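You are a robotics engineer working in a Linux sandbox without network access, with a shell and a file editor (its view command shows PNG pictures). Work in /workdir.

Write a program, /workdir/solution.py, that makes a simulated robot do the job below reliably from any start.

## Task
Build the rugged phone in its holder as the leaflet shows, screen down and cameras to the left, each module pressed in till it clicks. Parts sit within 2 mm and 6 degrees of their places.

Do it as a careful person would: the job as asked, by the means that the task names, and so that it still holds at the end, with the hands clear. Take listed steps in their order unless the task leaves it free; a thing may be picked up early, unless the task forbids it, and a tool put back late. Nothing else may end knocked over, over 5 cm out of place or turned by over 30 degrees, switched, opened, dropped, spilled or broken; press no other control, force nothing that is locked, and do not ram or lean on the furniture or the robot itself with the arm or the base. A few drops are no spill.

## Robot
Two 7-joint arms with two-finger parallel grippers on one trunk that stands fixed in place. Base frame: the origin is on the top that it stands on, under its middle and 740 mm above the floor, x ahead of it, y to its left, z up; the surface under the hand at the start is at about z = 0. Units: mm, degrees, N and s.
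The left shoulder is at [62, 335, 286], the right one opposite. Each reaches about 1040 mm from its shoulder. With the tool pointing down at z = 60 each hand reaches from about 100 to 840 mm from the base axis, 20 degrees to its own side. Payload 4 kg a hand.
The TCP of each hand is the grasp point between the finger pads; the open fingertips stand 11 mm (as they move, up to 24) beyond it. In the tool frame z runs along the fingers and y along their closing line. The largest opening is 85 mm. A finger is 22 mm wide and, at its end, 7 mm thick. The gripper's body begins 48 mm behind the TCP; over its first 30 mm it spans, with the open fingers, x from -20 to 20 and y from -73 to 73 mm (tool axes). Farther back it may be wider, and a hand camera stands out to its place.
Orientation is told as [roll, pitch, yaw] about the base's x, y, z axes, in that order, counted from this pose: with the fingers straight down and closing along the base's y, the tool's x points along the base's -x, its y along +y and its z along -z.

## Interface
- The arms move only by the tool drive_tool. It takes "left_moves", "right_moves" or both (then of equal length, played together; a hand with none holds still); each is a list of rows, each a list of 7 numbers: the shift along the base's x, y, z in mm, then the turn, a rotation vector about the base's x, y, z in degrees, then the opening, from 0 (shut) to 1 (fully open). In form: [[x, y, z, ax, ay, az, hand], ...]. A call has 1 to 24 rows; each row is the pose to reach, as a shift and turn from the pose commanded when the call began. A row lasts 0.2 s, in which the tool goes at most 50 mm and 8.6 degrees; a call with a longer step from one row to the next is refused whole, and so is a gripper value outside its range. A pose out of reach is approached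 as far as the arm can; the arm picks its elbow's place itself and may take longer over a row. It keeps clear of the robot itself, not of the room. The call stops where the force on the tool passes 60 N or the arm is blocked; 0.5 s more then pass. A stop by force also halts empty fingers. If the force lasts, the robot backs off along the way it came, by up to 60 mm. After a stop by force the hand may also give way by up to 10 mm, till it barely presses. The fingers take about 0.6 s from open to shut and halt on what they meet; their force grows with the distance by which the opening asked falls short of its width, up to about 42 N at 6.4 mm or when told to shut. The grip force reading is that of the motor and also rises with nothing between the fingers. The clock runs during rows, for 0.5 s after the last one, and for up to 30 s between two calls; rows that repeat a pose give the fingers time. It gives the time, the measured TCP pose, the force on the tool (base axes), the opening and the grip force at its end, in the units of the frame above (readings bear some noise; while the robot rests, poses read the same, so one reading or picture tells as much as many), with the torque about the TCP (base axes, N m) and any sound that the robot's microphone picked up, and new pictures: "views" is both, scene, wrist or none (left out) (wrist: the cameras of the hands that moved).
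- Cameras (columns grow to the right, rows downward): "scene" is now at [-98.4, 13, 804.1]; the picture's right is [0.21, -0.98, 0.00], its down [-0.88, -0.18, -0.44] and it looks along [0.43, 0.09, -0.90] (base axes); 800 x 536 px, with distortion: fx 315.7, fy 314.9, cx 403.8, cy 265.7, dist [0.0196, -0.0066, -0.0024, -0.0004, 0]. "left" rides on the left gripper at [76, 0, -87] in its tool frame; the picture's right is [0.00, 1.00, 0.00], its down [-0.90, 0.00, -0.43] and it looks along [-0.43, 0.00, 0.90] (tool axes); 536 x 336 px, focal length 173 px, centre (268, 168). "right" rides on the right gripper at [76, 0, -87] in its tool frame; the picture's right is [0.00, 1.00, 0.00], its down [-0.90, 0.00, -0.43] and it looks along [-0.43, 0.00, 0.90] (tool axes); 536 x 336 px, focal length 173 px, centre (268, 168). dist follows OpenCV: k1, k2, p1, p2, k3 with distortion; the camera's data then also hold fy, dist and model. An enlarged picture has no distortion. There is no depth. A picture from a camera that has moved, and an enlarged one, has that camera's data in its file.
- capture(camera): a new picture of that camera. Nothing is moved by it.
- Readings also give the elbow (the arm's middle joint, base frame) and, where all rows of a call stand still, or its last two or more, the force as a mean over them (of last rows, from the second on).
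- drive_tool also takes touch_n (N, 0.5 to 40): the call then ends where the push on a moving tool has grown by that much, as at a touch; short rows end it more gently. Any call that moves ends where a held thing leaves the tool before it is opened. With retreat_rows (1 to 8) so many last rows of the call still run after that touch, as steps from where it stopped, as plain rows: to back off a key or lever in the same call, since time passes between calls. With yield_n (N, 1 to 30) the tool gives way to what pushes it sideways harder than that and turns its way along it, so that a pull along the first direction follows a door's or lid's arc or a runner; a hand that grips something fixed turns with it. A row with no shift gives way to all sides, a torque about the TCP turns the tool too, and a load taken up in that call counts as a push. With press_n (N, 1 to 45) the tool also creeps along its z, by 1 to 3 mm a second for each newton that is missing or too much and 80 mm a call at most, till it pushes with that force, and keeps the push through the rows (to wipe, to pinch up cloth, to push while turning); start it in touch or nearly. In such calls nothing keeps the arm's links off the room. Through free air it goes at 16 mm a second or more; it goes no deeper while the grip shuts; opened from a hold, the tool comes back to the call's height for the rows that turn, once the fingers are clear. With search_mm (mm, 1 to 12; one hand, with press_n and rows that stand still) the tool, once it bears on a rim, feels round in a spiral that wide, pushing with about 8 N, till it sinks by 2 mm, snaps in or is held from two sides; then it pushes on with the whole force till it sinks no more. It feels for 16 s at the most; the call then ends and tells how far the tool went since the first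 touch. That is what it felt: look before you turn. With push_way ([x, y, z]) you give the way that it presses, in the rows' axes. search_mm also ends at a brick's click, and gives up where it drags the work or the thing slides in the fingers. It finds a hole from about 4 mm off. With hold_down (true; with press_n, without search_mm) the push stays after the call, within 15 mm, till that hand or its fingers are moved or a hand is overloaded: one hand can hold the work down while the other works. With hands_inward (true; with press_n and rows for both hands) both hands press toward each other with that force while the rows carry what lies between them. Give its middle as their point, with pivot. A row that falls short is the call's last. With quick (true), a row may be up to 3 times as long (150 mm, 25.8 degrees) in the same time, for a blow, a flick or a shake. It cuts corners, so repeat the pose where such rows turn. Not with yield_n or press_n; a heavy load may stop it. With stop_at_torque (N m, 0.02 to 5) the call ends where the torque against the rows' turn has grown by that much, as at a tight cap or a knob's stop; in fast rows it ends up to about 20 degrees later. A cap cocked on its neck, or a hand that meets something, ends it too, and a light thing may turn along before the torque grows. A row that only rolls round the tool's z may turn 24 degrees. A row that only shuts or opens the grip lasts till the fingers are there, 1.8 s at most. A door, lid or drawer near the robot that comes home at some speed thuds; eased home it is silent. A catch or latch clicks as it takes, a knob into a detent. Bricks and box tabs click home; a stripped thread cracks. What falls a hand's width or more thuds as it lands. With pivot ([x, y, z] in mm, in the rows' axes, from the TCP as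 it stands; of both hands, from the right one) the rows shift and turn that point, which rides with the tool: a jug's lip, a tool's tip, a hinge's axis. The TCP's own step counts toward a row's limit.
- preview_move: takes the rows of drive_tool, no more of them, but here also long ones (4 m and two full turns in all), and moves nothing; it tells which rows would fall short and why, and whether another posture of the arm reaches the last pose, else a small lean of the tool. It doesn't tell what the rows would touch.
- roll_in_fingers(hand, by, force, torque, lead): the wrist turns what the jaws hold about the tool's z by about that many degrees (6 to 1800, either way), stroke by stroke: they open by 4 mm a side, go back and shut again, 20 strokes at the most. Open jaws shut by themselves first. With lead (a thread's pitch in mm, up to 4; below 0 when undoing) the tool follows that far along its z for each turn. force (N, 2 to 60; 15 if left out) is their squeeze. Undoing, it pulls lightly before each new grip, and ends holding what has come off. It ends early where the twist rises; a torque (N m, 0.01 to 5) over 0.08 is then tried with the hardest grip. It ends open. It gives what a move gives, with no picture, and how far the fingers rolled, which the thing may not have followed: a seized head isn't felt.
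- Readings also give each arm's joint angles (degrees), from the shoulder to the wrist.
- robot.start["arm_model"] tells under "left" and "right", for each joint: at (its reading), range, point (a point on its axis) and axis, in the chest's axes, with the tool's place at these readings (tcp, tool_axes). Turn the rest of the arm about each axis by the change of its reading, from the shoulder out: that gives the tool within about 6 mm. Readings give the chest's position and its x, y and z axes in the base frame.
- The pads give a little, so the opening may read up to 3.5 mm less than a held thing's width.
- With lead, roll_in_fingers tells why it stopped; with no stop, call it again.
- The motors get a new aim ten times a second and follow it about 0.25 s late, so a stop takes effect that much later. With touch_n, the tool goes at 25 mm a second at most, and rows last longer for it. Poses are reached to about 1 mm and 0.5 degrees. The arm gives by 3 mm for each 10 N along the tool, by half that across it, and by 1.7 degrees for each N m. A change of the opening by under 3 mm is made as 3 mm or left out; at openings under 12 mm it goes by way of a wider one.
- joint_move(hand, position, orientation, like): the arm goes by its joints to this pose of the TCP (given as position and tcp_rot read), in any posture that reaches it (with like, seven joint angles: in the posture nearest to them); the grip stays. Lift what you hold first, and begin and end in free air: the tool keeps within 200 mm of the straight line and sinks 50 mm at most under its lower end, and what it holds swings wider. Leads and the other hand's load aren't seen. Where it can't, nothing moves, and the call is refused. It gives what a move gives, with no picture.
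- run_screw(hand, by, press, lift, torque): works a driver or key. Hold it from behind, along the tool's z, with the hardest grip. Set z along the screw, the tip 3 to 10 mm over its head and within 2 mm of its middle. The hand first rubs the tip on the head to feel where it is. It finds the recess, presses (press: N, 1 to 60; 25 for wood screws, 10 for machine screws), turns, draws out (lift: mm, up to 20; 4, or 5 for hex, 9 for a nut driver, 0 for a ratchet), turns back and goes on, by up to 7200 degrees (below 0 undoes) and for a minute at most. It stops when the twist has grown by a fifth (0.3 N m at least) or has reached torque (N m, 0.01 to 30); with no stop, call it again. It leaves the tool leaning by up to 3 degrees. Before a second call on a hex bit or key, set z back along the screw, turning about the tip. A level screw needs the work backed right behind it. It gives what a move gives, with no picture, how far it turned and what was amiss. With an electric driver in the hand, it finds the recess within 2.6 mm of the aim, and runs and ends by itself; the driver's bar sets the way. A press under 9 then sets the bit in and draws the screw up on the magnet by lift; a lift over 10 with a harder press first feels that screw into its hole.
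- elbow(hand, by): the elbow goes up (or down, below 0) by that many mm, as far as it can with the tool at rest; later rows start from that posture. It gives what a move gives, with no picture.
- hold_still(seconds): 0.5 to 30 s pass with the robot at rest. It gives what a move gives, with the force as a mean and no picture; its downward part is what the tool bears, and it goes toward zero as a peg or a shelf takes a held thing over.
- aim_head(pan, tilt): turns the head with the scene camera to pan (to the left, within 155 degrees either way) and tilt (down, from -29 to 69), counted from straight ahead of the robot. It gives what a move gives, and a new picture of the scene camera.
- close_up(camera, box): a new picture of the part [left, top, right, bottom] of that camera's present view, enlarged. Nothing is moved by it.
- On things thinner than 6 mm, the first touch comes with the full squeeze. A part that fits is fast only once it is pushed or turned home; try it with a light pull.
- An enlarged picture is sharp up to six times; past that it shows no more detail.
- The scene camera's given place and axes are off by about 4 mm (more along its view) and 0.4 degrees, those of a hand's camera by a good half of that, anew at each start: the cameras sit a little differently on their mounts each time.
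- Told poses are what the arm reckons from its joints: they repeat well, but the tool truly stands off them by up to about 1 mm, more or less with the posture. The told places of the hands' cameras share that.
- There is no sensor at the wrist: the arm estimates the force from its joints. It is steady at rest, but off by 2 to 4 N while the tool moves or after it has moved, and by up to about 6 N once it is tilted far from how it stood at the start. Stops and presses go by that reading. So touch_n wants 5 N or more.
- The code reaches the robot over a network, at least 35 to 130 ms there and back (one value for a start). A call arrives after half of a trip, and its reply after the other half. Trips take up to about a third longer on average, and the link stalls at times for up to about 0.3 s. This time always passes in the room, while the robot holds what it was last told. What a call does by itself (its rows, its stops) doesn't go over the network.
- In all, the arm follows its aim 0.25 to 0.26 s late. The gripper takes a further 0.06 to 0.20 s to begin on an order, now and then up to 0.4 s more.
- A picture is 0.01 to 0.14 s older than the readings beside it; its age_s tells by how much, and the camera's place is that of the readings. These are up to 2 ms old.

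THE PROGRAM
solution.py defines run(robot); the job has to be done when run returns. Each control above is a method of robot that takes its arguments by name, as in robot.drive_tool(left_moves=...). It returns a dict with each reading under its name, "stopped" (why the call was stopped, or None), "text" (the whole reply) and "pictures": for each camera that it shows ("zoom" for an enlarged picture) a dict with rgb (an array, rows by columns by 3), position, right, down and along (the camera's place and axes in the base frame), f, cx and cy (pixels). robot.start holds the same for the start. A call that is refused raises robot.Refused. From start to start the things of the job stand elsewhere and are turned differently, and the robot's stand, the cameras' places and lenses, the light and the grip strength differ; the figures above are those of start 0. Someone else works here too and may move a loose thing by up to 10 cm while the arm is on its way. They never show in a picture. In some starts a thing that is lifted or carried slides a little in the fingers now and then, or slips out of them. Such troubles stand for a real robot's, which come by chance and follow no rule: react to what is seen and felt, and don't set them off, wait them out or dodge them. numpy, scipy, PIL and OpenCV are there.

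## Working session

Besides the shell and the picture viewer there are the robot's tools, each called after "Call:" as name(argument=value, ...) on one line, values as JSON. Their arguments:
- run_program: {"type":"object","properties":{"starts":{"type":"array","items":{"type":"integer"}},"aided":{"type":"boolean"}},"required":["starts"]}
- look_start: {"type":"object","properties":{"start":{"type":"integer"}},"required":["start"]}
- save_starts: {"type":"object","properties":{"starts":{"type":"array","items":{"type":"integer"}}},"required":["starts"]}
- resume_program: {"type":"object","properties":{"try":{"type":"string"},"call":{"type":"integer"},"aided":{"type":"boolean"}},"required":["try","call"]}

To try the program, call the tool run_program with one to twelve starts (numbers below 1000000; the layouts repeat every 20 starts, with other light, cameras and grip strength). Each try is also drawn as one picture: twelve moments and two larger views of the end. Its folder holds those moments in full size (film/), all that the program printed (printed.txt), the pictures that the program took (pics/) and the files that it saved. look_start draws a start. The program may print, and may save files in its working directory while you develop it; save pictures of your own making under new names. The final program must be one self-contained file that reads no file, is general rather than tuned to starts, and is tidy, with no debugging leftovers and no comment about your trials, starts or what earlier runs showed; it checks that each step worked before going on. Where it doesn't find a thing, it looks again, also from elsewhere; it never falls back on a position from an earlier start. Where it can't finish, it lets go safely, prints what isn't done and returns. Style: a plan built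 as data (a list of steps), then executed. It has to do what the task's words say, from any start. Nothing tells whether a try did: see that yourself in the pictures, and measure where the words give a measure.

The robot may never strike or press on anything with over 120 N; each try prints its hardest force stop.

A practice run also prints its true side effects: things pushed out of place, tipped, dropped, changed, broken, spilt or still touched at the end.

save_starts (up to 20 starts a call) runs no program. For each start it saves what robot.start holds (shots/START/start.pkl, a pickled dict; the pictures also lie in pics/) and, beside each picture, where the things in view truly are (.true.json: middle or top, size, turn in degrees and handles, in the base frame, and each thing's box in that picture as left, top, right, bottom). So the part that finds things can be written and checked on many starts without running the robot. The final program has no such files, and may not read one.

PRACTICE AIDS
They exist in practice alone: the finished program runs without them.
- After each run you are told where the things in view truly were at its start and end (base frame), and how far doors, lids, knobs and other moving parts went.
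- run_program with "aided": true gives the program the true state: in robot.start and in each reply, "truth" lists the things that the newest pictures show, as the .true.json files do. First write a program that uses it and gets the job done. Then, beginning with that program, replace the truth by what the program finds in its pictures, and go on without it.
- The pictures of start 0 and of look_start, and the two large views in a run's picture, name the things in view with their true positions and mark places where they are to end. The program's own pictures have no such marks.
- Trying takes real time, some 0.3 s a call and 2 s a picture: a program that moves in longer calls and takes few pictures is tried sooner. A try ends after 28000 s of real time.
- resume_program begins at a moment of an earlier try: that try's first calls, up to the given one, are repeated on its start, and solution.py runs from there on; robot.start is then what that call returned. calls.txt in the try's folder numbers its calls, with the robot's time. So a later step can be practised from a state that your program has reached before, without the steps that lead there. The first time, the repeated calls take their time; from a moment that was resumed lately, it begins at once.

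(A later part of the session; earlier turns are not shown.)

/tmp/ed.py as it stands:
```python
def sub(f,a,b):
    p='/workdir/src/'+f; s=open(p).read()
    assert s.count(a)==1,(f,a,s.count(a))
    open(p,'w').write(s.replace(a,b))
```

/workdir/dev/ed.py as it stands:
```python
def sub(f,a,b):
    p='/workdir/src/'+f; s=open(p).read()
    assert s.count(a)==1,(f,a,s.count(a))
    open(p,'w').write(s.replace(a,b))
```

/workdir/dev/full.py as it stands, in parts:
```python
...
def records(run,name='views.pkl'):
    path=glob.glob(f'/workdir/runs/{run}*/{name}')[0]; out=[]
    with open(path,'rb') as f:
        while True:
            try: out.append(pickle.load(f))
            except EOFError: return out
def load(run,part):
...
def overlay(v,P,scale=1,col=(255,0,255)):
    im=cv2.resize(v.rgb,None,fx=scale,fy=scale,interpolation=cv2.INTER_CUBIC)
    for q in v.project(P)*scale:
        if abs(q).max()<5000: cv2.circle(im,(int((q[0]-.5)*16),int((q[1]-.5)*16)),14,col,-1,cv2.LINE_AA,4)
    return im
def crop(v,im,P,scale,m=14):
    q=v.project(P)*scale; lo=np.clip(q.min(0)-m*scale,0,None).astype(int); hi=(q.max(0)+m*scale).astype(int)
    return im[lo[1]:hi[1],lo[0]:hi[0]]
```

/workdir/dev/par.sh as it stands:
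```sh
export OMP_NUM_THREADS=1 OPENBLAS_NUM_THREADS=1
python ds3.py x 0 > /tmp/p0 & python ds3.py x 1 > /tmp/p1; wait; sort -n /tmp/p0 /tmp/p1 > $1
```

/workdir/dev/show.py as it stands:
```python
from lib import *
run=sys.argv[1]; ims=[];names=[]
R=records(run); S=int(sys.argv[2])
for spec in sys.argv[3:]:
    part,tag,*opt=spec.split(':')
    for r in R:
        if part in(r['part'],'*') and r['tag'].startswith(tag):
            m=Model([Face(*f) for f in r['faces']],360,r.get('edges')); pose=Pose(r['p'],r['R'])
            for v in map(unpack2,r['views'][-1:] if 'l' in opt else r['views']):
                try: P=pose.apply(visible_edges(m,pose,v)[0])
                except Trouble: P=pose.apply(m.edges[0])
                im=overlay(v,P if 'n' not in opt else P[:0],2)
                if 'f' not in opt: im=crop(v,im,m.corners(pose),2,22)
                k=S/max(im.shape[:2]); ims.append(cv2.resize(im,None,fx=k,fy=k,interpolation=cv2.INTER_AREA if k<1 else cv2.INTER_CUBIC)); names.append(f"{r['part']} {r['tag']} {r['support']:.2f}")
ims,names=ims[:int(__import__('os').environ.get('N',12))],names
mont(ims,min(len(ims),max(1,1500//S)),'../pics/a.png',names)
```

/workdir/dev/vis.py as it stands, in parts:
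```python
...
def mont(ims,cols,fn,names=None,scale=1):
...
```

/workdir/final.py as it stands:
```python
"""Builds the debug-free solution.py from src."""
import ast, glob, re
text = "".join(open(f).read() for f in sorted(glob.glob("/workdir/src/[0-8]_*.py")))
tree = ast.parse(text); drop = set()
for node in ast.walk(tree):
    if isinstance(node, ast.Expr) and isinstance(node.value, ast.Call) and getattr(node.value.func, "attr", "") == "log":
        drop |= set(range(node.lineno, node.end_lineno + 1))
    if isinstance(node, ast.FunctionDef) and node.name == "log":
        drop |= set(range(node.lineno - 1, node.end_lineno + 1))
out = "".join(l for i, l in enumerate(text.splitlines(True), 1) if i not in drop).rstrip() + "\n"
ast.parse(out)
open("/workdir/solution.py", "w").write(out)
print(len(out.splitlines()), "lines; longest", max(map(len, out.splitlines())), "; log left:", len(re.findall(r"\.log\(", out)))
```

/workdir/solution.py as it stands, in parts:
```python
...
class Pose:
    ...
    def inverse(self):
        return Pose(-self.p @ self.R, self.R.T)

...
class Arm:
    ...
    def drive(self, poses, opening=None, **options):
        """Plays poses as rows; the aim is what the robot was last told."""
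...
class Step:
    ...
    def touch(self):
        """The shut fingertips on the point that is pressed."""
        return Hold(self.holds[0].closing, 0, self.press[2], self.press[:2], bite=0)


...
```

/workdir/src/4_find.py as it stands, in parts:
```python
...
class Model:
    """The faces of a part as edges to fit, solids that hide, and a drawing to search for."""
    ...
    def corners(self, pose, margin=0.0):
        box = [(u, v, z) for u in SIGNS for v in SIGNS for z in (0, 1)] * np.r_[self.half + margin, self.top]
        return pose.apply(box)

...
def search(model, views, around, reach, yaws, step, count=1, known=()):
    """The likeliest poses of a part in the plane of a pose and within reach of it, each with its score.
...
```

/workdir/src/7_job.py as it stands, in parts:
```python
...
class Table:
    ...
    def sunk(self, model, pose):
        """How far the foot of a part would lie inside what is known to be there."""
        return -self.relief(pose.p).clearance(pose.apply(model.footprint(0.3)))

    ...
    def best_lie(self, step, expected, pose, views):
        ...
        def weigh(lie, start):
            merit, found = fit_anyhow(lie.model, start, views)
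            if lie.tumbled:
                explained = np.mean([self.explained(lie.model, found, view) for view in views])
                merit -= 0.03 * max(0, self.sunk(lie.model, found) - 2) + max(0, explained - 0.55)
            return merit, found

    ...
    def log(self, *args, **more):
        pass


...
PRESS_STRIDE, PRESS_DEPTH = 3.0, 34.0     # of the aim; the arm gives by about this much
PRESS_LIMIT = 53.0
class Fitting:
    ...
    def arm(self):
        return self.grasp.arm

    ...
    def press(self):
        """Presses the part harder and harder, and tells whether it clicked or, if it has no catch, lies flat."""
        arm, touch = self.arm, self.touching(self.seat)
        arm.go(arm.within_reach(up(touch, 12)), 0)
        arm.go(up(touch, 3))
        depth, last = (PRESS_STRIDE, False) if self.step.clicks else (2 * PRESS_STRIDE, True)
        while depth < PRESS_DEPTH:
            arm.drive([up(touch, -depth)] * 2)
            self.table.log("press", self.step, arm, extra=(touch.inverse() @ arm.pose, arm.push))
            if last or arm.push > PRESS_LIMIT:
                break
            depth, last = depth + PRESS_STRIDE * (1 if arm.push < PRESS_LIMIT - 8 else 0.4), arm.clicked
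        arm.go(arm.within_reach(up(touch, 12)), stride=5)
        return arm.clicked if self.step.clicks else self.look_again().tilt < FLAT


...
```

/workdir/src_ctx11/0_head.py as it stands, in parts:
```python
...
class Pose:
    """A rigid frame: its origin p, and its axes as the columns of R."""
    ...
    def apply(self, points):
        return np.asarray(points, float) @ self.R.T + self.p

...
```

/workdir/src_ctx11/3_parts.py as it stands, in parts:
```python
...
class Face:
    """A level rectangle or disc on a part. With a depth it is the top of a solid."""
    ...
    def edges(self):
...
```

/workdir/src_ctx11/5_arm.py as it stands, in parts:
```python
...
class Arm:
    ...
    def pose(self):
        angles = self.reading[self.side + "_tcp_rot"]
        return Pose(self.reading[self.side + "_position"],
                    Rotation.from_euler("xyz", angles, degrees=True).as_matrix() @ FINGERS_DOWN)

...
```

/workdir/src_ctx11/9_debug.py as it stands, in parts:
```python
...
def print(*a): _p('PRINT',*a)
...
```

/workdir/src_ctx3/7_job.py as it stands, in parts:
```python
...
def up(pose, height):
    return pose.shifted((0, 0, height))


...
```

```bash
cd /workdir/dev && sed -i "s/m=Model(\[Face(\*f) for f in r\['faces'\]\],360,r.get('edges')); /m=Model([Face(*f) for f in r['faces']]); m.edges=r.get('edges') or m.edges; /" show.py && cat > show2.py <<'E'
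from lib import *
run=sys.argv[1]; ims=[];names=[]
R=records(run); S=int(sys.argv[2]); T=[float(x) for x in sys.argv[3:]]
for r in R:
    if any(abs(r['t']-t)<0.6 for t in T) and r['tag']!='top':
        m=Model([Face(*f) for f in r['faces']]); m.edges=r.get('edges') or m.edges; pose=Pose(r['p'],r['R'])
        for v in map(unpack2,r['views']):
          for n in (0,1):
            P=pose.apply(m.edges[0])
            im=overlay(v,P if n else P[:0],2); im=crop(v,im,m.corners(pose),2,22)
            k=S/max(im.shape[:2]); ims.append(cv2.resize(im,None,fx=k,fy=k,interpolation=cv2.INTER_AREA if k<1 else cv2.INTER_CUBIC)); names.append(f"{r['t']:.0f} {r['tag']} {r['support']:.2f}")
mont(ims,min(len(ims),max(1,1200//S)),'../pics/a.png',names)
E
cat full.py; python show2.py 063_start101 280 774 966
```

```text
import glob,pickle,sys,time
for _f in sorted(glob.glob('/workdir/src/[0-7]_*.py')): exec(compile(open(_f).read(),_f,'exec'))
from vis import save,mont
np.set_printoptions(precision=2, suppress=True, linewidth=170)
def unpack2(d): return View(dict(d,rgb=cv2.imdecode(d['png'],1)),Pose(d['p'],d['R']),None,[(Pose(p,R),h) for p,R,h in d['blinds']])
def records(run,name='views.pkl'):
    path=glob.glob(f'/workdir/runs/{run}*/{name}')[0]; out=[]
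    with open(path,'rb') as f:
        while True:
            try: out.append(pickle.load(f))
            except EOFError: return out
def load(run,part):
    state=pickle.load(open(glob.glob(f'/workdir/runs/{run}*/state_{part}.pkl')[0],'rb'))
    class R: start=state['start']
    t=Table([Arm(R,h) for h in('left','right')])
    t.phone=Pose(*state['phone']); t.places={n:Pose(*x) for n,x in state['places'].items()}; t.stands={n:Pose(*x) for n,x in state['stands'].items()}
    t.mats=[(Pose(*p),Face(*f)) for p,f in state['mats']]
    k=[s.part for s in PLAN].index(part); t.built=moved(FACES['holder'],(0,0,-BED_HEIGHT))
    for s in PLAN[:k]: t.built+=moved(s.model.faces,s.seat)
    t.places.pop(part,None)
    return t,PLAN[k]
def overlay(v,P,scale=1,col=(255,0,255)):
    im=cv2.resize(v.rgb,None,fx=scale,fy=scale,interpolation=cv2.INTER_CUBIC)
    for q in v.project(P)*scale:
        if abs(q).max()<5000: cv2.circle(im,(int((q[0]-.5)*16),int((q[1]-.5)*16)),14,col,-1,cv2.LINE_AA,4)
    return im
def crop(v,im,P,scale,m=14):
    q=v.project(P)*scale; lo=np.clip(q.min(0)-m*scale,0,None).astype(int); hi=(q.max(0)+m*scale).astype(int)
    return im[lo[1]:hi[1],lo[0]:hi[0]]
```

View /workdir/pics/a.png

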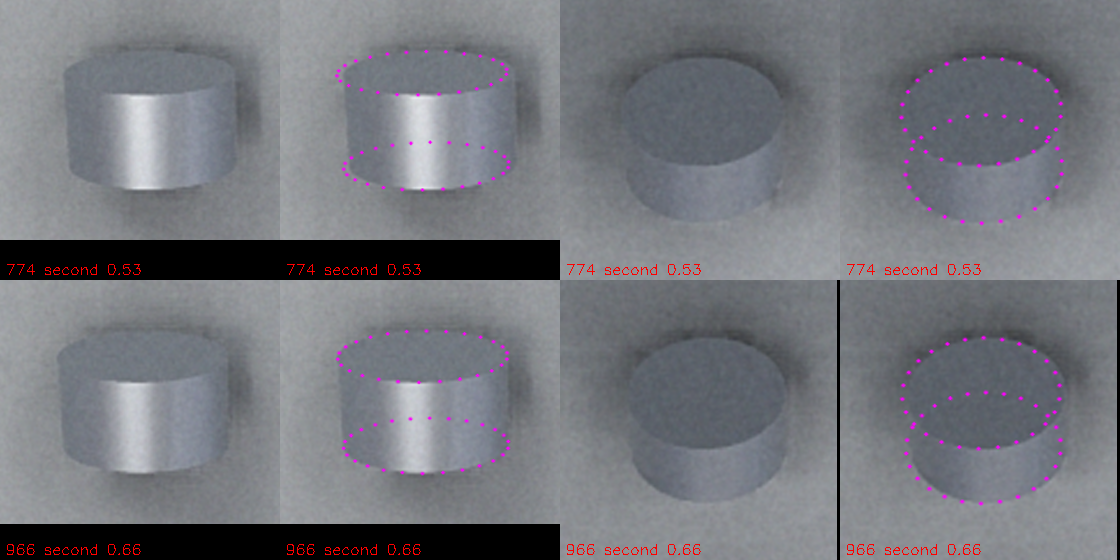

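```bash
cd /workdir/dev && python - <<'E'
from ed import sub
sub('7_job.py','''                merit -= 0.03 * max(0, self.sunk(lie.model, found) - 2) + max(0, explained - 0.55)
''','''                merit += np.interp(explained, (0, 0.15, 0.55, 1), (0.1, 0, 0, -0.45))
                merit -= 0.03 * max(0, self.sunk(lie.model, found) - 2)
''')
E
bash par.sh new4.txt; paste new3.txt new4.txt | cut -c1-110
```

```text
 0 - wind g0.59 L2 m0.00 z26.0 t0 7s	 0 - wind g0.59 L2 m0.10 z26.0 t0 8s
 1 - wind g0.72 L1 m0.49 z0.8 t2 10s	 1 - wind g0.72 L1 m0.59 z0.8 t2 10s
 2 - wind g0.60 L1 m0.47 z4.5 t4 10s	 2 - wind g0.60 L1 m0.47 z4.5 t4 11s
 3 - wind g0.59 L1 m0.23 z50.3 t2 10s	 3 - wind g0.59 L1 m0.31 z50.3 t2 10s
 4 - char g0.57 L5 m0.42 z47.3 t6 8s	 4 - char g0.57 L5 m0.52 z47.3 t6 9s
 5 - char g0.56 L5 m0.41 z32.1 t4 7s	 5 - char g0.56 L4 m0.42 z15.9 t3 8s
 6 - char g0.54 L4 m0.22 z37.9 t0 10s	 6 - char g0.54 L4 m0.32 z37.9 t0 10s
 7 - char g0.49 L5 m0.22 z18.5 t2 10s	 7 - char g0.49 L5 m0.30 z18.5 t2 10s
 8 T earp g0.76 L2 m0.85 z4.9 t1 5s	 8 T earp g0.76 L2 m0.95 z4.9 t1 5s
 9 T earp g0.78 L2 m0.84 z5.4 t1 5s	 9 T earp g0.78 L2 m0.94 z5.4 t1 5s
10 - earp g0.56 L1 m0.33 z38.6 t3 5s	10 - earp g0.56 L1 m0.39 z38.6 t3 5s
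11 - earp g0.70 L1 m0.35 z15.2 t13 5s	11 - earp g0.70 L1 m0.35 z15.2 t13 6s
12 - earp g0.55 L3 m0.43 z12.7 t5 5s	12 - earp g0.55 L1 m0.47 z16.8 t1 6s
13 T earp g0.77 L2 m0.85 z5.0 t1 5s	13 T earp g0.77 L2 m0.95 z5.0 t1 5s
14 - earp g0.62 L2 m0.36 z22.4 t5 5s	14 - earp g0.62 L2 m0.46 z22.4 t5 6s
15 - earp g0.69 L2 m0.40 z15.9 t3 6s	15 - earp g0.69 L2 m0.40 z15.9 t3 6s
16 - earp g0.84 L2 m0.86 z5.1 t1 5s	16 - earp g0.84 L2 m0.96 z5.1 t1 5s
17 T earp g0.78 L2 m0.81 z5.3 t0 5s	17 T earp g0.78 L2 m0.91 z5.3 t0 5s
18 - earp g0.41 L0 m0.43 z28.5 t8 8s	18 - earp g0.41 L0 m0.43 z28.5 t8 8s
19 - earp g0.44 L3 m0.30 z44.5 t2 6s	19 - earp g0.44 L3 m0.40 z44.5 t2 6s
20 - earp g0.36 L3 m0.26 z8.9 t3 5s	20 - earp g0.36 L3 m0.36 z8.9 t3 5s
21 - earp g0.41 L0 m0.45 z18.6 t20 8s	21 - earp g0.41 L0 m0.45 z18.6 t20 8s
22 - earp g0.53 L1 m0.36 z64.5 t1 5s	22 - earp g0.53 L1 m0.36 z64.5 t1 6s
23 - earp g0.68 L2 m0.47 z14.0 t4 5s	23 - earp g0.68 L2 m0.47 z14.0 t4 5s
24 - grip g0.28 L2 m0.15 z-0.4 t1 9s	24 - grip g0.28 L2 m0.25 z-0.4 t1 9s
25 T earp g0.83 L1 m0.77 z6.4 t3 5s	25 T earp g0.83 L1 m0.87 z6.4 t3 5s
26 T medi g0.79 L2 m0.79 z3.3 t0 5s	26 T medi g0.79 L2 m0.89 z3.3 t0 5s
27 T medi g0.82 L2 m0.81 z5.2 t2 4s	27 T medi g0.82 L2 m0.91 z5.2 t2 4s
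28 T link g0.78 L1 m0.77 z-0.3 t2 7s	28 T link g0.78 L1 m0.87 z-0.3 t2 8s
29 T link g0.54 L0 m0.68 z-1.1 t13 7s	29 T link g0.54 L0 m0.68 z-1.1 t13 7s
30 T link g0.52 L1 m0.70 z-0.2 t2 11s	30 T link g0.52 L1 m0.78 z-0.2 t2 12s
31 T link g0.86 L1 m0.88 z-0.3 t2 6s	31 T link g0.86 L1 m0.98 z-0.3 t2 6s
32 T link g0.73 L4 m0.68 z0.2 t1 7s	32 T link g0.73 L4 m0.78 z0.2 t1 8s
33 T link g0.77 L4 m0.72 z-0.2 t1 7s	33 T link g0.77 L4 m0.82 z-0.2 t1 8s
34 T link g0.74 L4 m0.73 z-0.4 t1 7s	34 T link g0.74 L4 m0.83 z-0.4 t1 7s
35 T shie g0.74 L3 m0.82 z8.3 t1 5s	35 T shie g0.74 L3 m0.82 z8.3 t1 6s
36 T moto g0.70 L1 m0.81 z-0.4 t1 3s	36 T moto g0.70 L1 m0.91 z-0.4 t1 4s
37 T moto g0.82 L1 m0.74 z0.7 t0 4s	37 T moto g0.82 L1 m0.84 z0.7 t0 4s
38 T moto g0.72 L1 m0.75 z-0.1 t1 4s	38 T moto g0.72 L1 m0.85 z-0.1 t1 4s
39 T moto g0.61 L2 m0.69 z0.3 t0 3s	39 T moto g0.61 L2 m0.79 z0.3 t0 3s
40 - moto g0.62 L1 m0.30 z30.8 t1 4s	40 - moto g0.62 L1 m0.30 z30.8 t1 4s
41 - moto g0.61 L0 m0.24 z47.0 t8 4s	41 - moto g0.61 L0 m0.24 z47.0 t8 5s
42 T moto g0.43 L2 m0.66 z0.2 t0 3s	42 T moto g0.43 L2 m0.76 z0.2 t0 3s
43 T moto g0.31 L2 m0.48 z-2.9 t3 4s	43 T moto g0.31 L2 m0.58 z-2.9 t3 5s
44 T moto g0.59 L2 m0.65 z0.2 t0 3s	44 T moto g0.59 L2 m0.75 z0.2 t0 3s
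45 T moto g0.40 L2 m0.41 z4.8 t3 4s	45 T moto g0.40 L2 m0.51 z4.8 t3 5s
```

```bash
cd /workdir/dev && cat > show3.py <<'E'
from full import *
D=pickle.load(open('ds2.pkl','rb')); ims=[];names=[]
for i in map(int,sys.argv[1:]):
    for v in map(unpack2,D[i]['views']): ims.append(cv2.resize(v.rgb,None,fx=.6,fy=.6)); names.append(str(i)+' '+D[i]['run'][-14:])
mont(ims,4,'../pics/a.png',names)
E
python show3.py 1 4 43 45
```

```text
(no output)
```

View /workdir/pics/a.png

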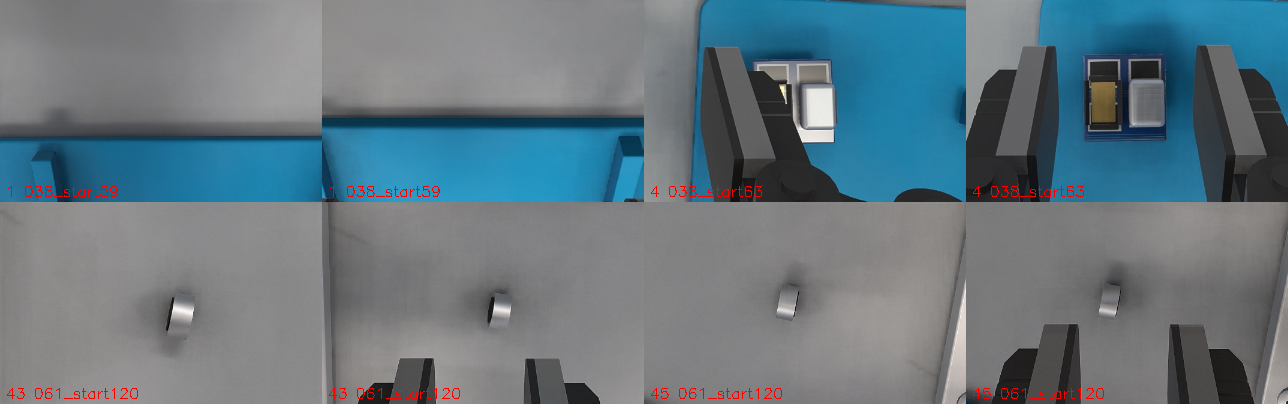

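```bash
cd /workdir/dev && python - <<'E'
from ed import sub
sub('7_job.py','(0.1, 0, 0, -0.45)','(0.08, 0, 0, -0.45)')
E
cd ..; awk '/^== cell/,/^== ribbon/' runs/061_start123/log.txt | cut -c1-190; grep -l "HEARD pop" runs/*/log.txt | while read f; do echo $f $(grep -B1 "HEARD pop" $f | grep -v HEARD | cut -c1-40 | tr '\n' ';'); done
```

```text
== cell call 554 real 963
814 cell phone r (323.7 179.6 20.81 y-90.0 t0.3) s=0.82  
821 cell first r (216.8 8.9 13.00 y-121.0 t0.0) s=0.74  
824 cell second r (216.3 9.3 13.13 y-119.6 t0.3) s=0.80 0 
835 cell gripped r  [0.32 0.01 23.01 | t0.3] v 0 58 w48.0 g20 F[0 0 0]
841 cell in hand r (323.9 160.9 38.89 y-90.3 t0.4) s=0.72 [0.44 -0.01 0.00 | -0.5 0.1 -0.1] 
849 cell down r  [0.10 -0.16 -0.39 | -0.1 0.2 -0.2] 1.50 w48.0 g21 F[ 0  0 -1]
849 cell in hand r (323.5 161.5 25.75 y-89.8 t0.8) s=0.67 [0.13 -0.08 0.00 | -0.8 -0.6 -0.0] 
852 cell seated r (323.6 161.1 25.00 y-90.0 t0.6) s=0.69 [0.30 -0.18 1.00 | 0.1 -0.6 0.0] 
cell press [0.3 0.5] -2.0:8 -1.5:12snap -1.2:16 
HEARD pop call 596 ['press', 'go', 'follow', 'drive']
861 cell seated r (323.6 161.0 25.00 y-88.9 t1.5) s=0.63 [0.47 -0.17 1.00 | 1.5 0.1 1.1] 
cell press [1.0 0.7] -1.8:8 -1.3:13snap -1.3:17 
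HEARD pop call 605 ['press', 'go', 'follow', 'drive']
870 cell seated r (323.4 160.8 25.00 y-88.8 t0.9) s=0.75 [0.67 -0.29 1.00 | 0.9 0.0 1.2] 
cell press [0.7 0.2] -1.6:8snap -1.4:11 
HEARD pop call 613 ['press', 'go', 'follow', 'drive']
878 cell seated r (323.6 161.1 25.00 y-88.1 t1.3) s=0.71 [0.30 -0.15 1.00 | 1.2 0.3 1.9] 
cell press [0.5 0.3] -1.8:8snap -1.6:12 
HEARD pop call 621 ['press', 'go', 'follow', 'drive']
886 cell seated r (323.9 161.6 25.00 y-88.6 t1.3) s=0.73 [-0.18 0.21 1.00 | 1.3 0.0 1.4] 
cell press [0.4 0.5] -2.0:7 -1.5:13snap -1.2:17 
HEARD pop call 630 ['press', 'go', 'follow', 'drive']
895 cell seated r (324.3 161.6 25.00 y-88.6 t1.5) s=0.69 [-0.17 0.52 1.00 | 1.5 -0.0 1.4] 
PRINT cell: it does not go into its seat
900 cell first r (323.7 161.9 26.00 y-90.0 t0.0) s=0.65  
904 cell second r (324.1 163.0 27.11 y-89.5 t1.4) s=0.72 0 
STOPPED 918.3 drive_tool ['carry_out', 'fit', 'pick', 'set_opening', 'drive'] stopped in row 4 (right hand): the held thing left the tool; the comma [array([323., 163.,  53.])]
PRINT cell: the right arm did not finish a move: stopped in row 4 (right hand): the held thing left the tool; the commanded pose is now the measured one
936 cell phone l (322.5 180.0 19.90 y-90.1 t0.7) s=0.75  
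939 cell first l (322.8 163.2 26.00 y-89.3 t0.0) s=0.51  
942 cell second l (323.4 161.9 26.54 y-90.2 t2.5) s=0.71 0 
cell press [0.2 0.0] -0.4:8snap -0.2:14 
== ribbon call 669 real 1118
runs/009_start15/log.txt 209/212 board press r [1.09 1.03 -0.05 ;
runs/029_start4/log.txt cell press [0.7 -0.3] -1.7:9 -0.9:14snap;
runs/038_start53/log.txt cell press [0.6 -1.0] -1.5:9 -1.3:13 -0.;
runs/038_start56/log.txt cell press [0.7 -0.3] -1.6:8 -1.2:13snap;
runs/051_start92/log.txt board press [0.5 -0.9] -1.1:12 -1.0:20 -;--;board press [0.4 -0.7] -1.1:12 -0.9:21 -;
runs/061_start123/log.txt cell press [0.3 0.5] -2.0:8 -1.5:12snap ;--;cell press [1.0 0.7] -1.8:8 -1.3:13snap ;--;cell press [0.7 0.2] -1.6:8snap -1.4:11 ;--;cell press [0.5 0.3] -1.8:8snap -1.6:12 ;--;cell press [0.4 0.5] -2.0:7 -1.5:13snap ;
```

```bash
cd /workdir; for r in 029_start4 038_start53 038_start56; do echo $r; awk '/^== cell/,/^== ribbon/' runs/$r/log.txt | grep "press\|seated\|HEARD\|PRINT\|phone" | cut -c1-170; done; echo; awk '/^== board/,/^== speaker/' runs/051_start92/log.txt | grep "press\|seated\|HEARD\|PRINT\|phone" | cut -c1-170
python - <<'E'
import glob,re,collections,numpy as np
Z=collections.defaultdict(list)
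for f in sorted(glob.glob('runs/0[456]*/log.txt')):
    if not re.search('0(46|48|51|55|61|63)_',f): continue
    L=open(f).read().split('\n')
    for i,l in enumerate(L):
        if ' press [' in l and 'snap' in l and 'pop' not in L[i+1]:
            z=float(l.split()[-1].split(':')[0]); Z[l.split()[0]].append((z,f[5:17]))
for k,v in Z.items():
    z=np.array([a for a,_ in v]); print(k,len(z),np.percentile(z,[0,5,25,50,75,100]).round(1),sorted(v)[:3])
E
```

```text
029_start4
1133 cell phone l (373.5 29.7 19.99 y-90.0 t0.1) s=0.78  
DROP cell 18 25 [303.86 5.52 31.94 | t180.0] phone uv [ 24. -70.  12.]
PRINT cell: dropped on purpose
1204 cell phone l (373.4 29.8 20.16 y-90.1 t0.1) s=0.81  
1233 cell seated l (372.9 11.5 25.00 y-90.4 t1.1) s=0.77 [0.23 -0.45 1.00 | 1.1 -0.1 -0.3] 
cell press [0.7 -0.3] -1.7:9 -0.9:14snap -0.6:21 
HEARD pop call 772 ['press', 'go', 'follow', 'drive']
PRINT cell: it did not click
1248 cell phone l (373.5 29.3 19.90 y-90.1 t0.1) s=0.73  
cell press [0.4 -0.4] -1.6:9 -1.3:14 -0.5:20snap -0.4:26 
038_start53
767 cell phone l (372.8 -20.4 20.03 y-90.2 t0.6) s=0.80  
805 cell seated l (372.8 -38.8 25.00 y-90.4 t0.5) s=0.83 [0.51 0.02 1.00 | 0.4 -0.4 -0.2] 
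cell press [0.6 -1.0] -1.5:9 -1.3:13 -0.9:18snap -0.8:24 
HEARD pop call 560 ['press', 'go', 'follow', 'drive']
PRINT cell: it did not click
829 cell seated l (372.9 -38.2 25.00 y-89.9 t0.7) s=0.74 [-0.13 0.07 1.00 | 0.6 -0.3 0.4] 
cell press [0.9 -0.5] -1.5:8 -1.3:14 -0.3:18snap -0.2:24 
038_start56
751 cell phone l (373.3 29.5 20.26 y-90.0 t0.4) s=0.79  
788 cell seated l (373.5 11.5 25.00 y-90.4 t0.1) s=0.73 [0.12 0.15 1.00 | 0.0 0.1 -0.4] 
cell press [0.7 -0.3] -1.6:8 -1.2:13snap -1.0:21 
HEARD pop call 533 ['press', 'go', 'follow', 'drive']
PRINT cell: it did not click
cell press [0.1 -0.8] -1.6:9 -0.5:13snap -0.4:19 

314 board phone l (322.8 130.5 20.42 y-90.3 t0.2) s=0.87  
354 board seated l (322.9 166.2 25.00 y-91.4 t0.1) s=0.88 [-0.04 -0.11 1.00 | -0.1 0.0 -1.1] 
board press [0.5 -0.9] -1.1:12 -1.0:20 -0.6:26snap -0.4:33 
HEARD pop call 228 ['press', 'go', 'follow', 'drive']
364 board seated l (323.0 166.2 25.00 y-91.2 t0.2) s=0.83 [-0.02 -0.03 1.00 | -0.2 0.1 -0.9] 
board press [0.4 -0.7] -1.1:12 -0.9:21 -0.3:28snap -0.2:34 
HEARD pop call 238 ['press', 'go', 'follow', 'drive']
375 board seated l (322.9 166.0 25.00 y-91.2 t0.1) s=0.82 [0.14 -0.07 1.00 | -0.1 0.1 -0.9] 
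board press [0.1 -0.6] -0.9:12 -0.8:20 -0.5:28snap -0.4:35 
antenna 63 [-0.4  0.1  0.3  0.4  0.5  0.9] [(-0.4, '051_start88/'), (-0.2, '061_start114'), (0.1, '046_start64/')]
earpiece 62 [-0.2  0.1  0.4  0.6  0.8  1.4] [(-0.2, '055_start102'), (0.0, '046_start66/'), (0.0, '051_start88/')]
motor 61 [-0.6 -0.2  0.1  0.3  0.5  1.8] [(-0.6, '055_start108'), (-0.5, '055_start102'), (-0.3, '046_start66/')]
board 61 [-0.5 -0.3  0.   0.2  0.3  1.4] [(-0.5, '051_start88/'), (-0.4, '046_start66/'), (-0.4, '051_start92/')]
speaker 61 [-0.4 -0.1  0.2  0.4  0.6  1.7] [(-0.4, '051_start94/'), (-0.4, '055_start108'), (-0.3, '055_start102')]
charge 61 [0.  0.4 1.  1.2 1.4 2.3] [(0.0, '061_start114'), (0.2, '063_start101'), (0.3, '061_start119')]
card 61 [0.5 0.9 1.2 1.4 1.6 2.6] [(0.5, '061_start114'), (0.8, '055_start108'), (0.9, '046_start66/')]
shield 61 [0.3 1.  1.3 1.4 1.6 2.1] [(0.3, '051_start88/'), (0.9, '051_start91/'), (0.9, '055_start105')]
small 59 [0.3 0.5 0.8 0.9 1.1 1.5] [(0.3, '051_start94/'), (0.4, '051_start88/'), (0.4, '051_start90/')]
medium 60 [0.  0.5 0.8 1.  1.2 1.9] [(0.0, '055_start108'), (0.4, '046_start66/'), (0.4, '061_start114')]
large 60 [0.6 0.8 1.1 1.3 1.6 2.3] [(0.6, '046_start65/'), (0.7, '048_start86/'), (0.7, '063_start101')]
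cell 60 [-1.3 -0.7 -0.5 -0.4 -0.2  0.4] [(-1.3, '051_start88/'), (-0.8, '048_start79/'), (-0.7, '048_start84/')]
ribbon 60 [0.1 0.8 1.  1.2 1.3 1.9] [(0.1, '055_start108'), (0.7, '046_start70/'), (0.8, '048_start86/')]
link 60 [0.5 0.8 1.2 1.4 1.6 2.2] [(0.5, '051_start94/'), (0.7, '055_start108'), (0.8, '051_start90/')]
coil 60 [0.4 0.7 0.9 1.1 1.3 1.7] [(0.4, '051_start90/'), (0.5, '051_start88/'), (0.7, '046_start70/')]
cover 59 [-1.5 -1.2 -0.8 -0.6 -0.4  0. ] [(-1.5, '055_start108'), (-1.2, '046_start70/'), (-1.2, '061_start114')]
grip 59 [-1.  -0.7 -0.3 -0.1  0.1  1. ] [(-1.0, '055_start108'), (-0.7, '048_start86/'), (-0.7, '055_start105')]
reader 59 [-0.2  0.3  0.6  0.8  1.1  1.6] [(-0.2, '055_start108'), (0.1, '051_start94/'), (0.3, '055_start102')]
window 59 [-0.1  0.2  0.6  0.7  0.9  1.3] [(-0.1, '051_start88/'), (0.0, '048_start86/'), (0.2, '046_start64/')]
```

```bash
cd /workdir/dev && python - <<'E'
from ed import sub
sub('7_job.py','''        """Presses the part harder and harder, and tells whether it clicked or, if it has no catch, lies flat."""
''','''        """Presses the part harder and harder, and tells whether it clicked or, if it has no catch, lies flat.

        The press goes on past the click, further with each touch: a part that is not quite home springs out again.
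        """
''')
sub('7_job.py','''        depth, last = (PRESS_STRIDE, False) if self.step.clicks else (2 * PRESS_STRIDE, True)
        while depth < PRESS_DEPTH:
            arm.drive([up(touch, -depth)] * 2)
            self.table.log("press", self.step, arm, extra=(touch.inverse() @ arm.pose, arm.push))
            if last or arm.push > PRESS_LIMIT:
                break
            depth, last = depth + PRESS_STRIDE * (1 if arm.push < PRESS_LIMIT - 8 else 0.4), arm.clicked
''','''        depth, strides_left = (PRESS_STRIDE, 2 * self.touches - 1) if self.step.clicks else (2 * PRESS_STRIDE, 0)
        while depth < PRESS_DEPTH:
            arm.drive([up(touch, -depth)] * 2)
            self.table.log("press", self.step, arm, extra=(touch.inverse() @ arm.pose, arm.push))
            if not strides_left or arm.push > PRESS_LIMIT:
                break
            depth += PRESS_STRIDE * (1 if arm.push < PRESS_LIMIT - 8 else 0.4)
            strides_left -= arm.clicked
''')
E
cd ..; ./mk.sh 061_start123 cell && echo "ONLY='cell'" >> solution.py
```

```text
== cell call 554 real 963
```

Call:
resume_program(try="061_start123", call=554)

```text
start 123: the program ran to its end; ended at 865 s after 45 calls; force stops 0; side effects: none; picture: runs/064_start123/film.png
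truly, at the start (base frame, mm): screen frame middle [186.0, 244.0, 16.0], turned -81.0 degrees; vibration coin motor middle [309.0, 474.0, 15.0], turned -86.0 degrees; earpiece middle [363.0, 535.0, 16.0], turned -89.0 degrees; antenna block middle [432.0, 492.0, 16.0], turned -89.0 degrees; main board middle [290.0, -32.0, 16.0], turned -118.0 degrees; charge board middle [424.0, 544.0, 16.0], turned -77.0 degrees; loudspeaker middle [324.0, 371.0, 16.0], turned -80.0 degrees; copper shield middle [439.0, 441.0, 15.0], turned -84.0 degrees; card module middle [317.0, 423.0, 15.0], turned -76.0 degrees; large camera middle [371.0, 483.0, 17.0], turned -83.0 degrees; medium camera middle [302.0, 526.0, 16.0], turned -89.0 degrees; small camera middle [447.0, 389.0, 16.0], turned -81.0 degrees; phone cell middle [216.0, 9.0, 17.0], turned -120.0 degrees; charging coil middle [176.0, -55.0, 14.0], turned -117.0 degrees; red power link middle [379.0, 426.0, 17.0], turned -82.0 degrees; orange bridge ribbon middle [232.0, -119.0, 17.0], turned -121.0 degrees
truly, at the end (base frame, mm): screen frame middle [323.0, 180.0, 23.0], turned -90.0 degrees; vibration coin motor middle [305.0, 248.0, 26.0], turned -81.0 degrees; earpiece middle [323.0, 248.0, 27.0], turned -90.0 degrees; antenna block middle [341.0, 248.0, 27.0], turned -90.0 degrees; main board middle [323.0, 216.0, 27.0], turned -90.0 degrees; charge board middle [336.0, 122.0, 27.0], turned -88.0 degrees; loudspeaker middle [310.0, 122.0, 27.0], turned -91.0 degrees; copper shield middle [340.0, 212.0, 28.0], turned -90.0 degrees; card module middle [306.0, 212.0, 28.0], turned -89.0 degrees; large camera middle [306.0, 231.0, 29.0], turned -89.0 degrees; medium camera middle [323.0, 231.0, 29.0], turned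 -90.0 degrees; small camera middle [339.0, 231.0, 29.0], turned -93.0 degrees; phone cell middle [323.0, 162.0, 28.0], turned -90.0 degrees; charging coil middle [176.0, -55.0, 14.0], turned -117.0 degrees; red power link middle [379.0, 426.0, 17.0], turned -82.0 degrees; orange bridge ribbon middle [232.0, -119.0, 17.0], turned -121.0 degrees
```

```bash
cd /workdir; cat runs/064_*/log.txt | cut -c1-170
```

```text
== cell call 554 real 556
814 cell phone r (323.8 179.6 20.53 y-90.0 t0.3) s=0.82  
821 cell first r (216.8 8.9 13.00 y-121.0 t0.0) s=0.73  
824 cell second r (216.6 9.4 13.81 y-119.6 t0.9) s=0.79 0 
839 cell gripped r  [0.34 -0.42 24.00 | t0.1] v 0 58 w48.0 g20 F[1 0 0]
845 cell in hand r (322.9 161.6 38.70 y-90.3 t0.1) s=0.88 [-0.13 -0.40 0.00 | -0.1 0.1 -0.3] 
850 cell down r  [0.04 0.07 -0.10 | 0.1 0.1 0.3] 1.50 w48.0 g20 F[0 0 0]
850 cell in hand r (323.6 161.4 25.44 y-90.4 t1.3) s=0.77 [0.18 -0.09 -0.00 | -1.1 -0.5 -0.1] 
854 cell seated r (324.0 161.1 25.00 y-90.0 t0.9) s=0.68 [0.43 0.17 1.00 | 0.1 -0.9 -0.0] 
cell press [0.4 0.5] -1.8:9 -1.3:14snap -0.8:18 
PRINT Stopped at the bridge ribbon: enough. Not fitted: bridge ribbon, power link, charging coil, back cover, finger grip, fingerprint reader, camera window
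END real 612 rss 149
```

```bash
cd /workdir; python - <<'E'
import glob,re,collections,numpy as np
Z=collections.defaultdict(list);S=collections.defaultdict(list)
for f in sorted(glob.glob('runs/0*/log.txt')):
    for l in open(f):
        if ' press [' in l:
            try:
                Z[l.split()[0]].append(max(int(re.match(r'-?\d+',w.split(':')[1]).group()) for w in l.split()[4:] if ':' in w))
                m=re.search(r':(\d+)snap',l)
                if m: S[l.split()[0]].append(int(m.group(1)))
            except Exception: pass
for k,v in Z.items(): print(k,len(v),'final',np.percentile(v,[0,50,95,100]).round(),'snap',np.percentile(S[k] or [0],[0,50,95,100]).round())
E
```

```text
frame 130 final [ 7. 12. 15. 21.] snap [0. 0. 0. 0.]
antenna 123 final [ 7. 15. 22. 25.] snap [ 2.  8. 17. 20.]
earpiece 122 final [10. 29. 39. 48.] snap [ 4. 23. 31. 35.]
motor 120 final [ 7. 15. 24. 28.] snap [ 3.  8. 19. 24.]
board 124 final [22. 34. 45. 48.] snap [15. 28. 38. 43.]
speaker 116 final [10. 28. 36. 42.] snap [ 4. 22. 30. 36.]
charge 128 final [18. 32. 49. 52.] snap [12. 26. 43. 50.]
card 117 final [12. 29. 37. 48.] snap [ 5. 22. 30. 31.]
shield 112 final [11. 27. 35. 42.] snap [ 4. 21. 28. 35.]
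small 116 final [ 7. 13. 24. 51.] snap [ 3.  7. 18. 20.]
medium 111 final [ 9. 14. 22. 24.] snap [ 3.  8. 16. 18.]
large 109 final [11. 29. 38. 40.] snap [ 4. 22. 30. 34.]
cell 124 final [10. 19. 28. 29.] snap [ 4. 14. 21. 24.]
ribbon 107 final [ 7. 16. 23. 27.] snap [ 1. 10. 17. 19.]
link 105 final [11. 27. 36. 38.] snap [ 6. 21. 29. 33.]
coil 106 final [21. 34. 43. 49.] snap [15. 28. 36. 47.]
cover 115 final [17. 28. 37. 52.] snap [12. 21. 29. 39.]
grip 105 final [17. 29. 36. 40.] snap [ 9. 23. 29. 33.]
reader 102 final [15. 28. 37. 41.] snap [10. 22. 31. 37.]
window 104 final [12. 29. 37. 42.] snap [ 6. 22. 31. 35.]
```

```bash
cd /workdir; python final.py; awk 'length>120{print FILENAME":"FNR": "$0}' src/[0-7]*.py | grep -v "\.log("; python - <<'E'
import ast,re,collections
src=open('solution.py').read(); t=ast.parse(src)
names=collections.Counter(re.findall(r'[A-Za-z_][A-Za-z_0-9]*',src))
defs=[n.name for n in ast.walk(t) if isinstance(n,(ast.FunctionDef,ast.ClassDef))]+[x.id for n in t.body if isinstance(n,ast.Assign) for x in ast.walk(n.targets[0]) if isinstance(x,ast.Name)]+[a.asname or a.name for n in t.body if isinstance(n,(ast.Import,ast.ImportFrom)) for a in n.names]
print('unused',[d for d in defs if names[d]<2])
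for f in ast.walk(t):
    if isinstance(f,ast.FunctionDef):
        st={x.id for x in ast.walk(f) if isinstance(x,ast.Name) and isinstance(x.ctx,ast.Store)}|{a.arg for a in f.args.args}
        ld={x.id for x in ast.walk(f) if isinstance(x,ast.Name) and isinstance(x.ctx,ast.Load)}
        if st-ld-{'_','self'}: print(f.name,st-ld-{'_','self'})
E
```

```text
1939 lines; longest 128 ; log left: 0
src/3_parts.py:64:         uprights = [] if self.is_disc else [line_edge(corner, corner - (0, 0, self.depth), 5) for corner in self.corners]
src/4_find.py:77:         for face in sorted(self.bodies, key=lambda body: self.own.apply((body.u, body.v, body.z - body.depth / 2)) @ sight):
src/4_find.py:82:                     yield side - np.outer(side[:, 2] - self.level, sight), np.add(MAT, 80.0 if normal[2] > 0.01 else 22.0)
src/4_find.py:194:     for _, pose in search(model, views, Pose(centre), reach, np.arange(0, model.symmetry, turn_step), rough, count, known):
src/4_find.py:209:     return [(Pose.level(*middle, 0, yaw), Face(0, 0, MAT_HEIGHT, *np.add(size, step))) for middle, size, yaw in rectangles]
src/4_find.py:256:                key=lambda turned: view.edge_agreement(*carried(turned, visible_edges(model, turned, view, model.wireframe))))
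src/5_arm.py:186:             self.reading = self.robot.joint_move(hand=self.side, position=target.p.tolist(), orientation=angles.tolist(),
src/6_plan.py:97:     Step("ribbon", "bridge ribbon", (18.25, 12, 6), (Hold("v", 9, 7.7), *[Hold("v", 10, 7, (34.75 * end, 0)) for end in SIGNS]),
src/7_job.py:104:             models = {name: MODELS[name] for name in names if name not in self.places and MODELS[name].size > least_size}
src/7_job.py:133:         areas = [(self.nearest_arms(centre)[0].scan(centre, reach, FINE_TILE), centre, reach) for centre, reach in boxes]
src/7_job.py:254:             return sum(np.maximum(relief.under(room + shift) - room[:, 2], 0).mean() for room in rooms for shift in shifts)
src/7_job.py:277:         poses = [arm.aim] + [arm.within_reach(Pose((*point, place.p[2] + CARRY_CLEARANCE), pose.R @ held.R) @ held.inverse())
src/7_job.py:324:         """Which way up a part lies, with the merit and the pose: upright if its top shows clearly, else as fits best."""
unused ['__matmul__']
patches {'sight'}
```

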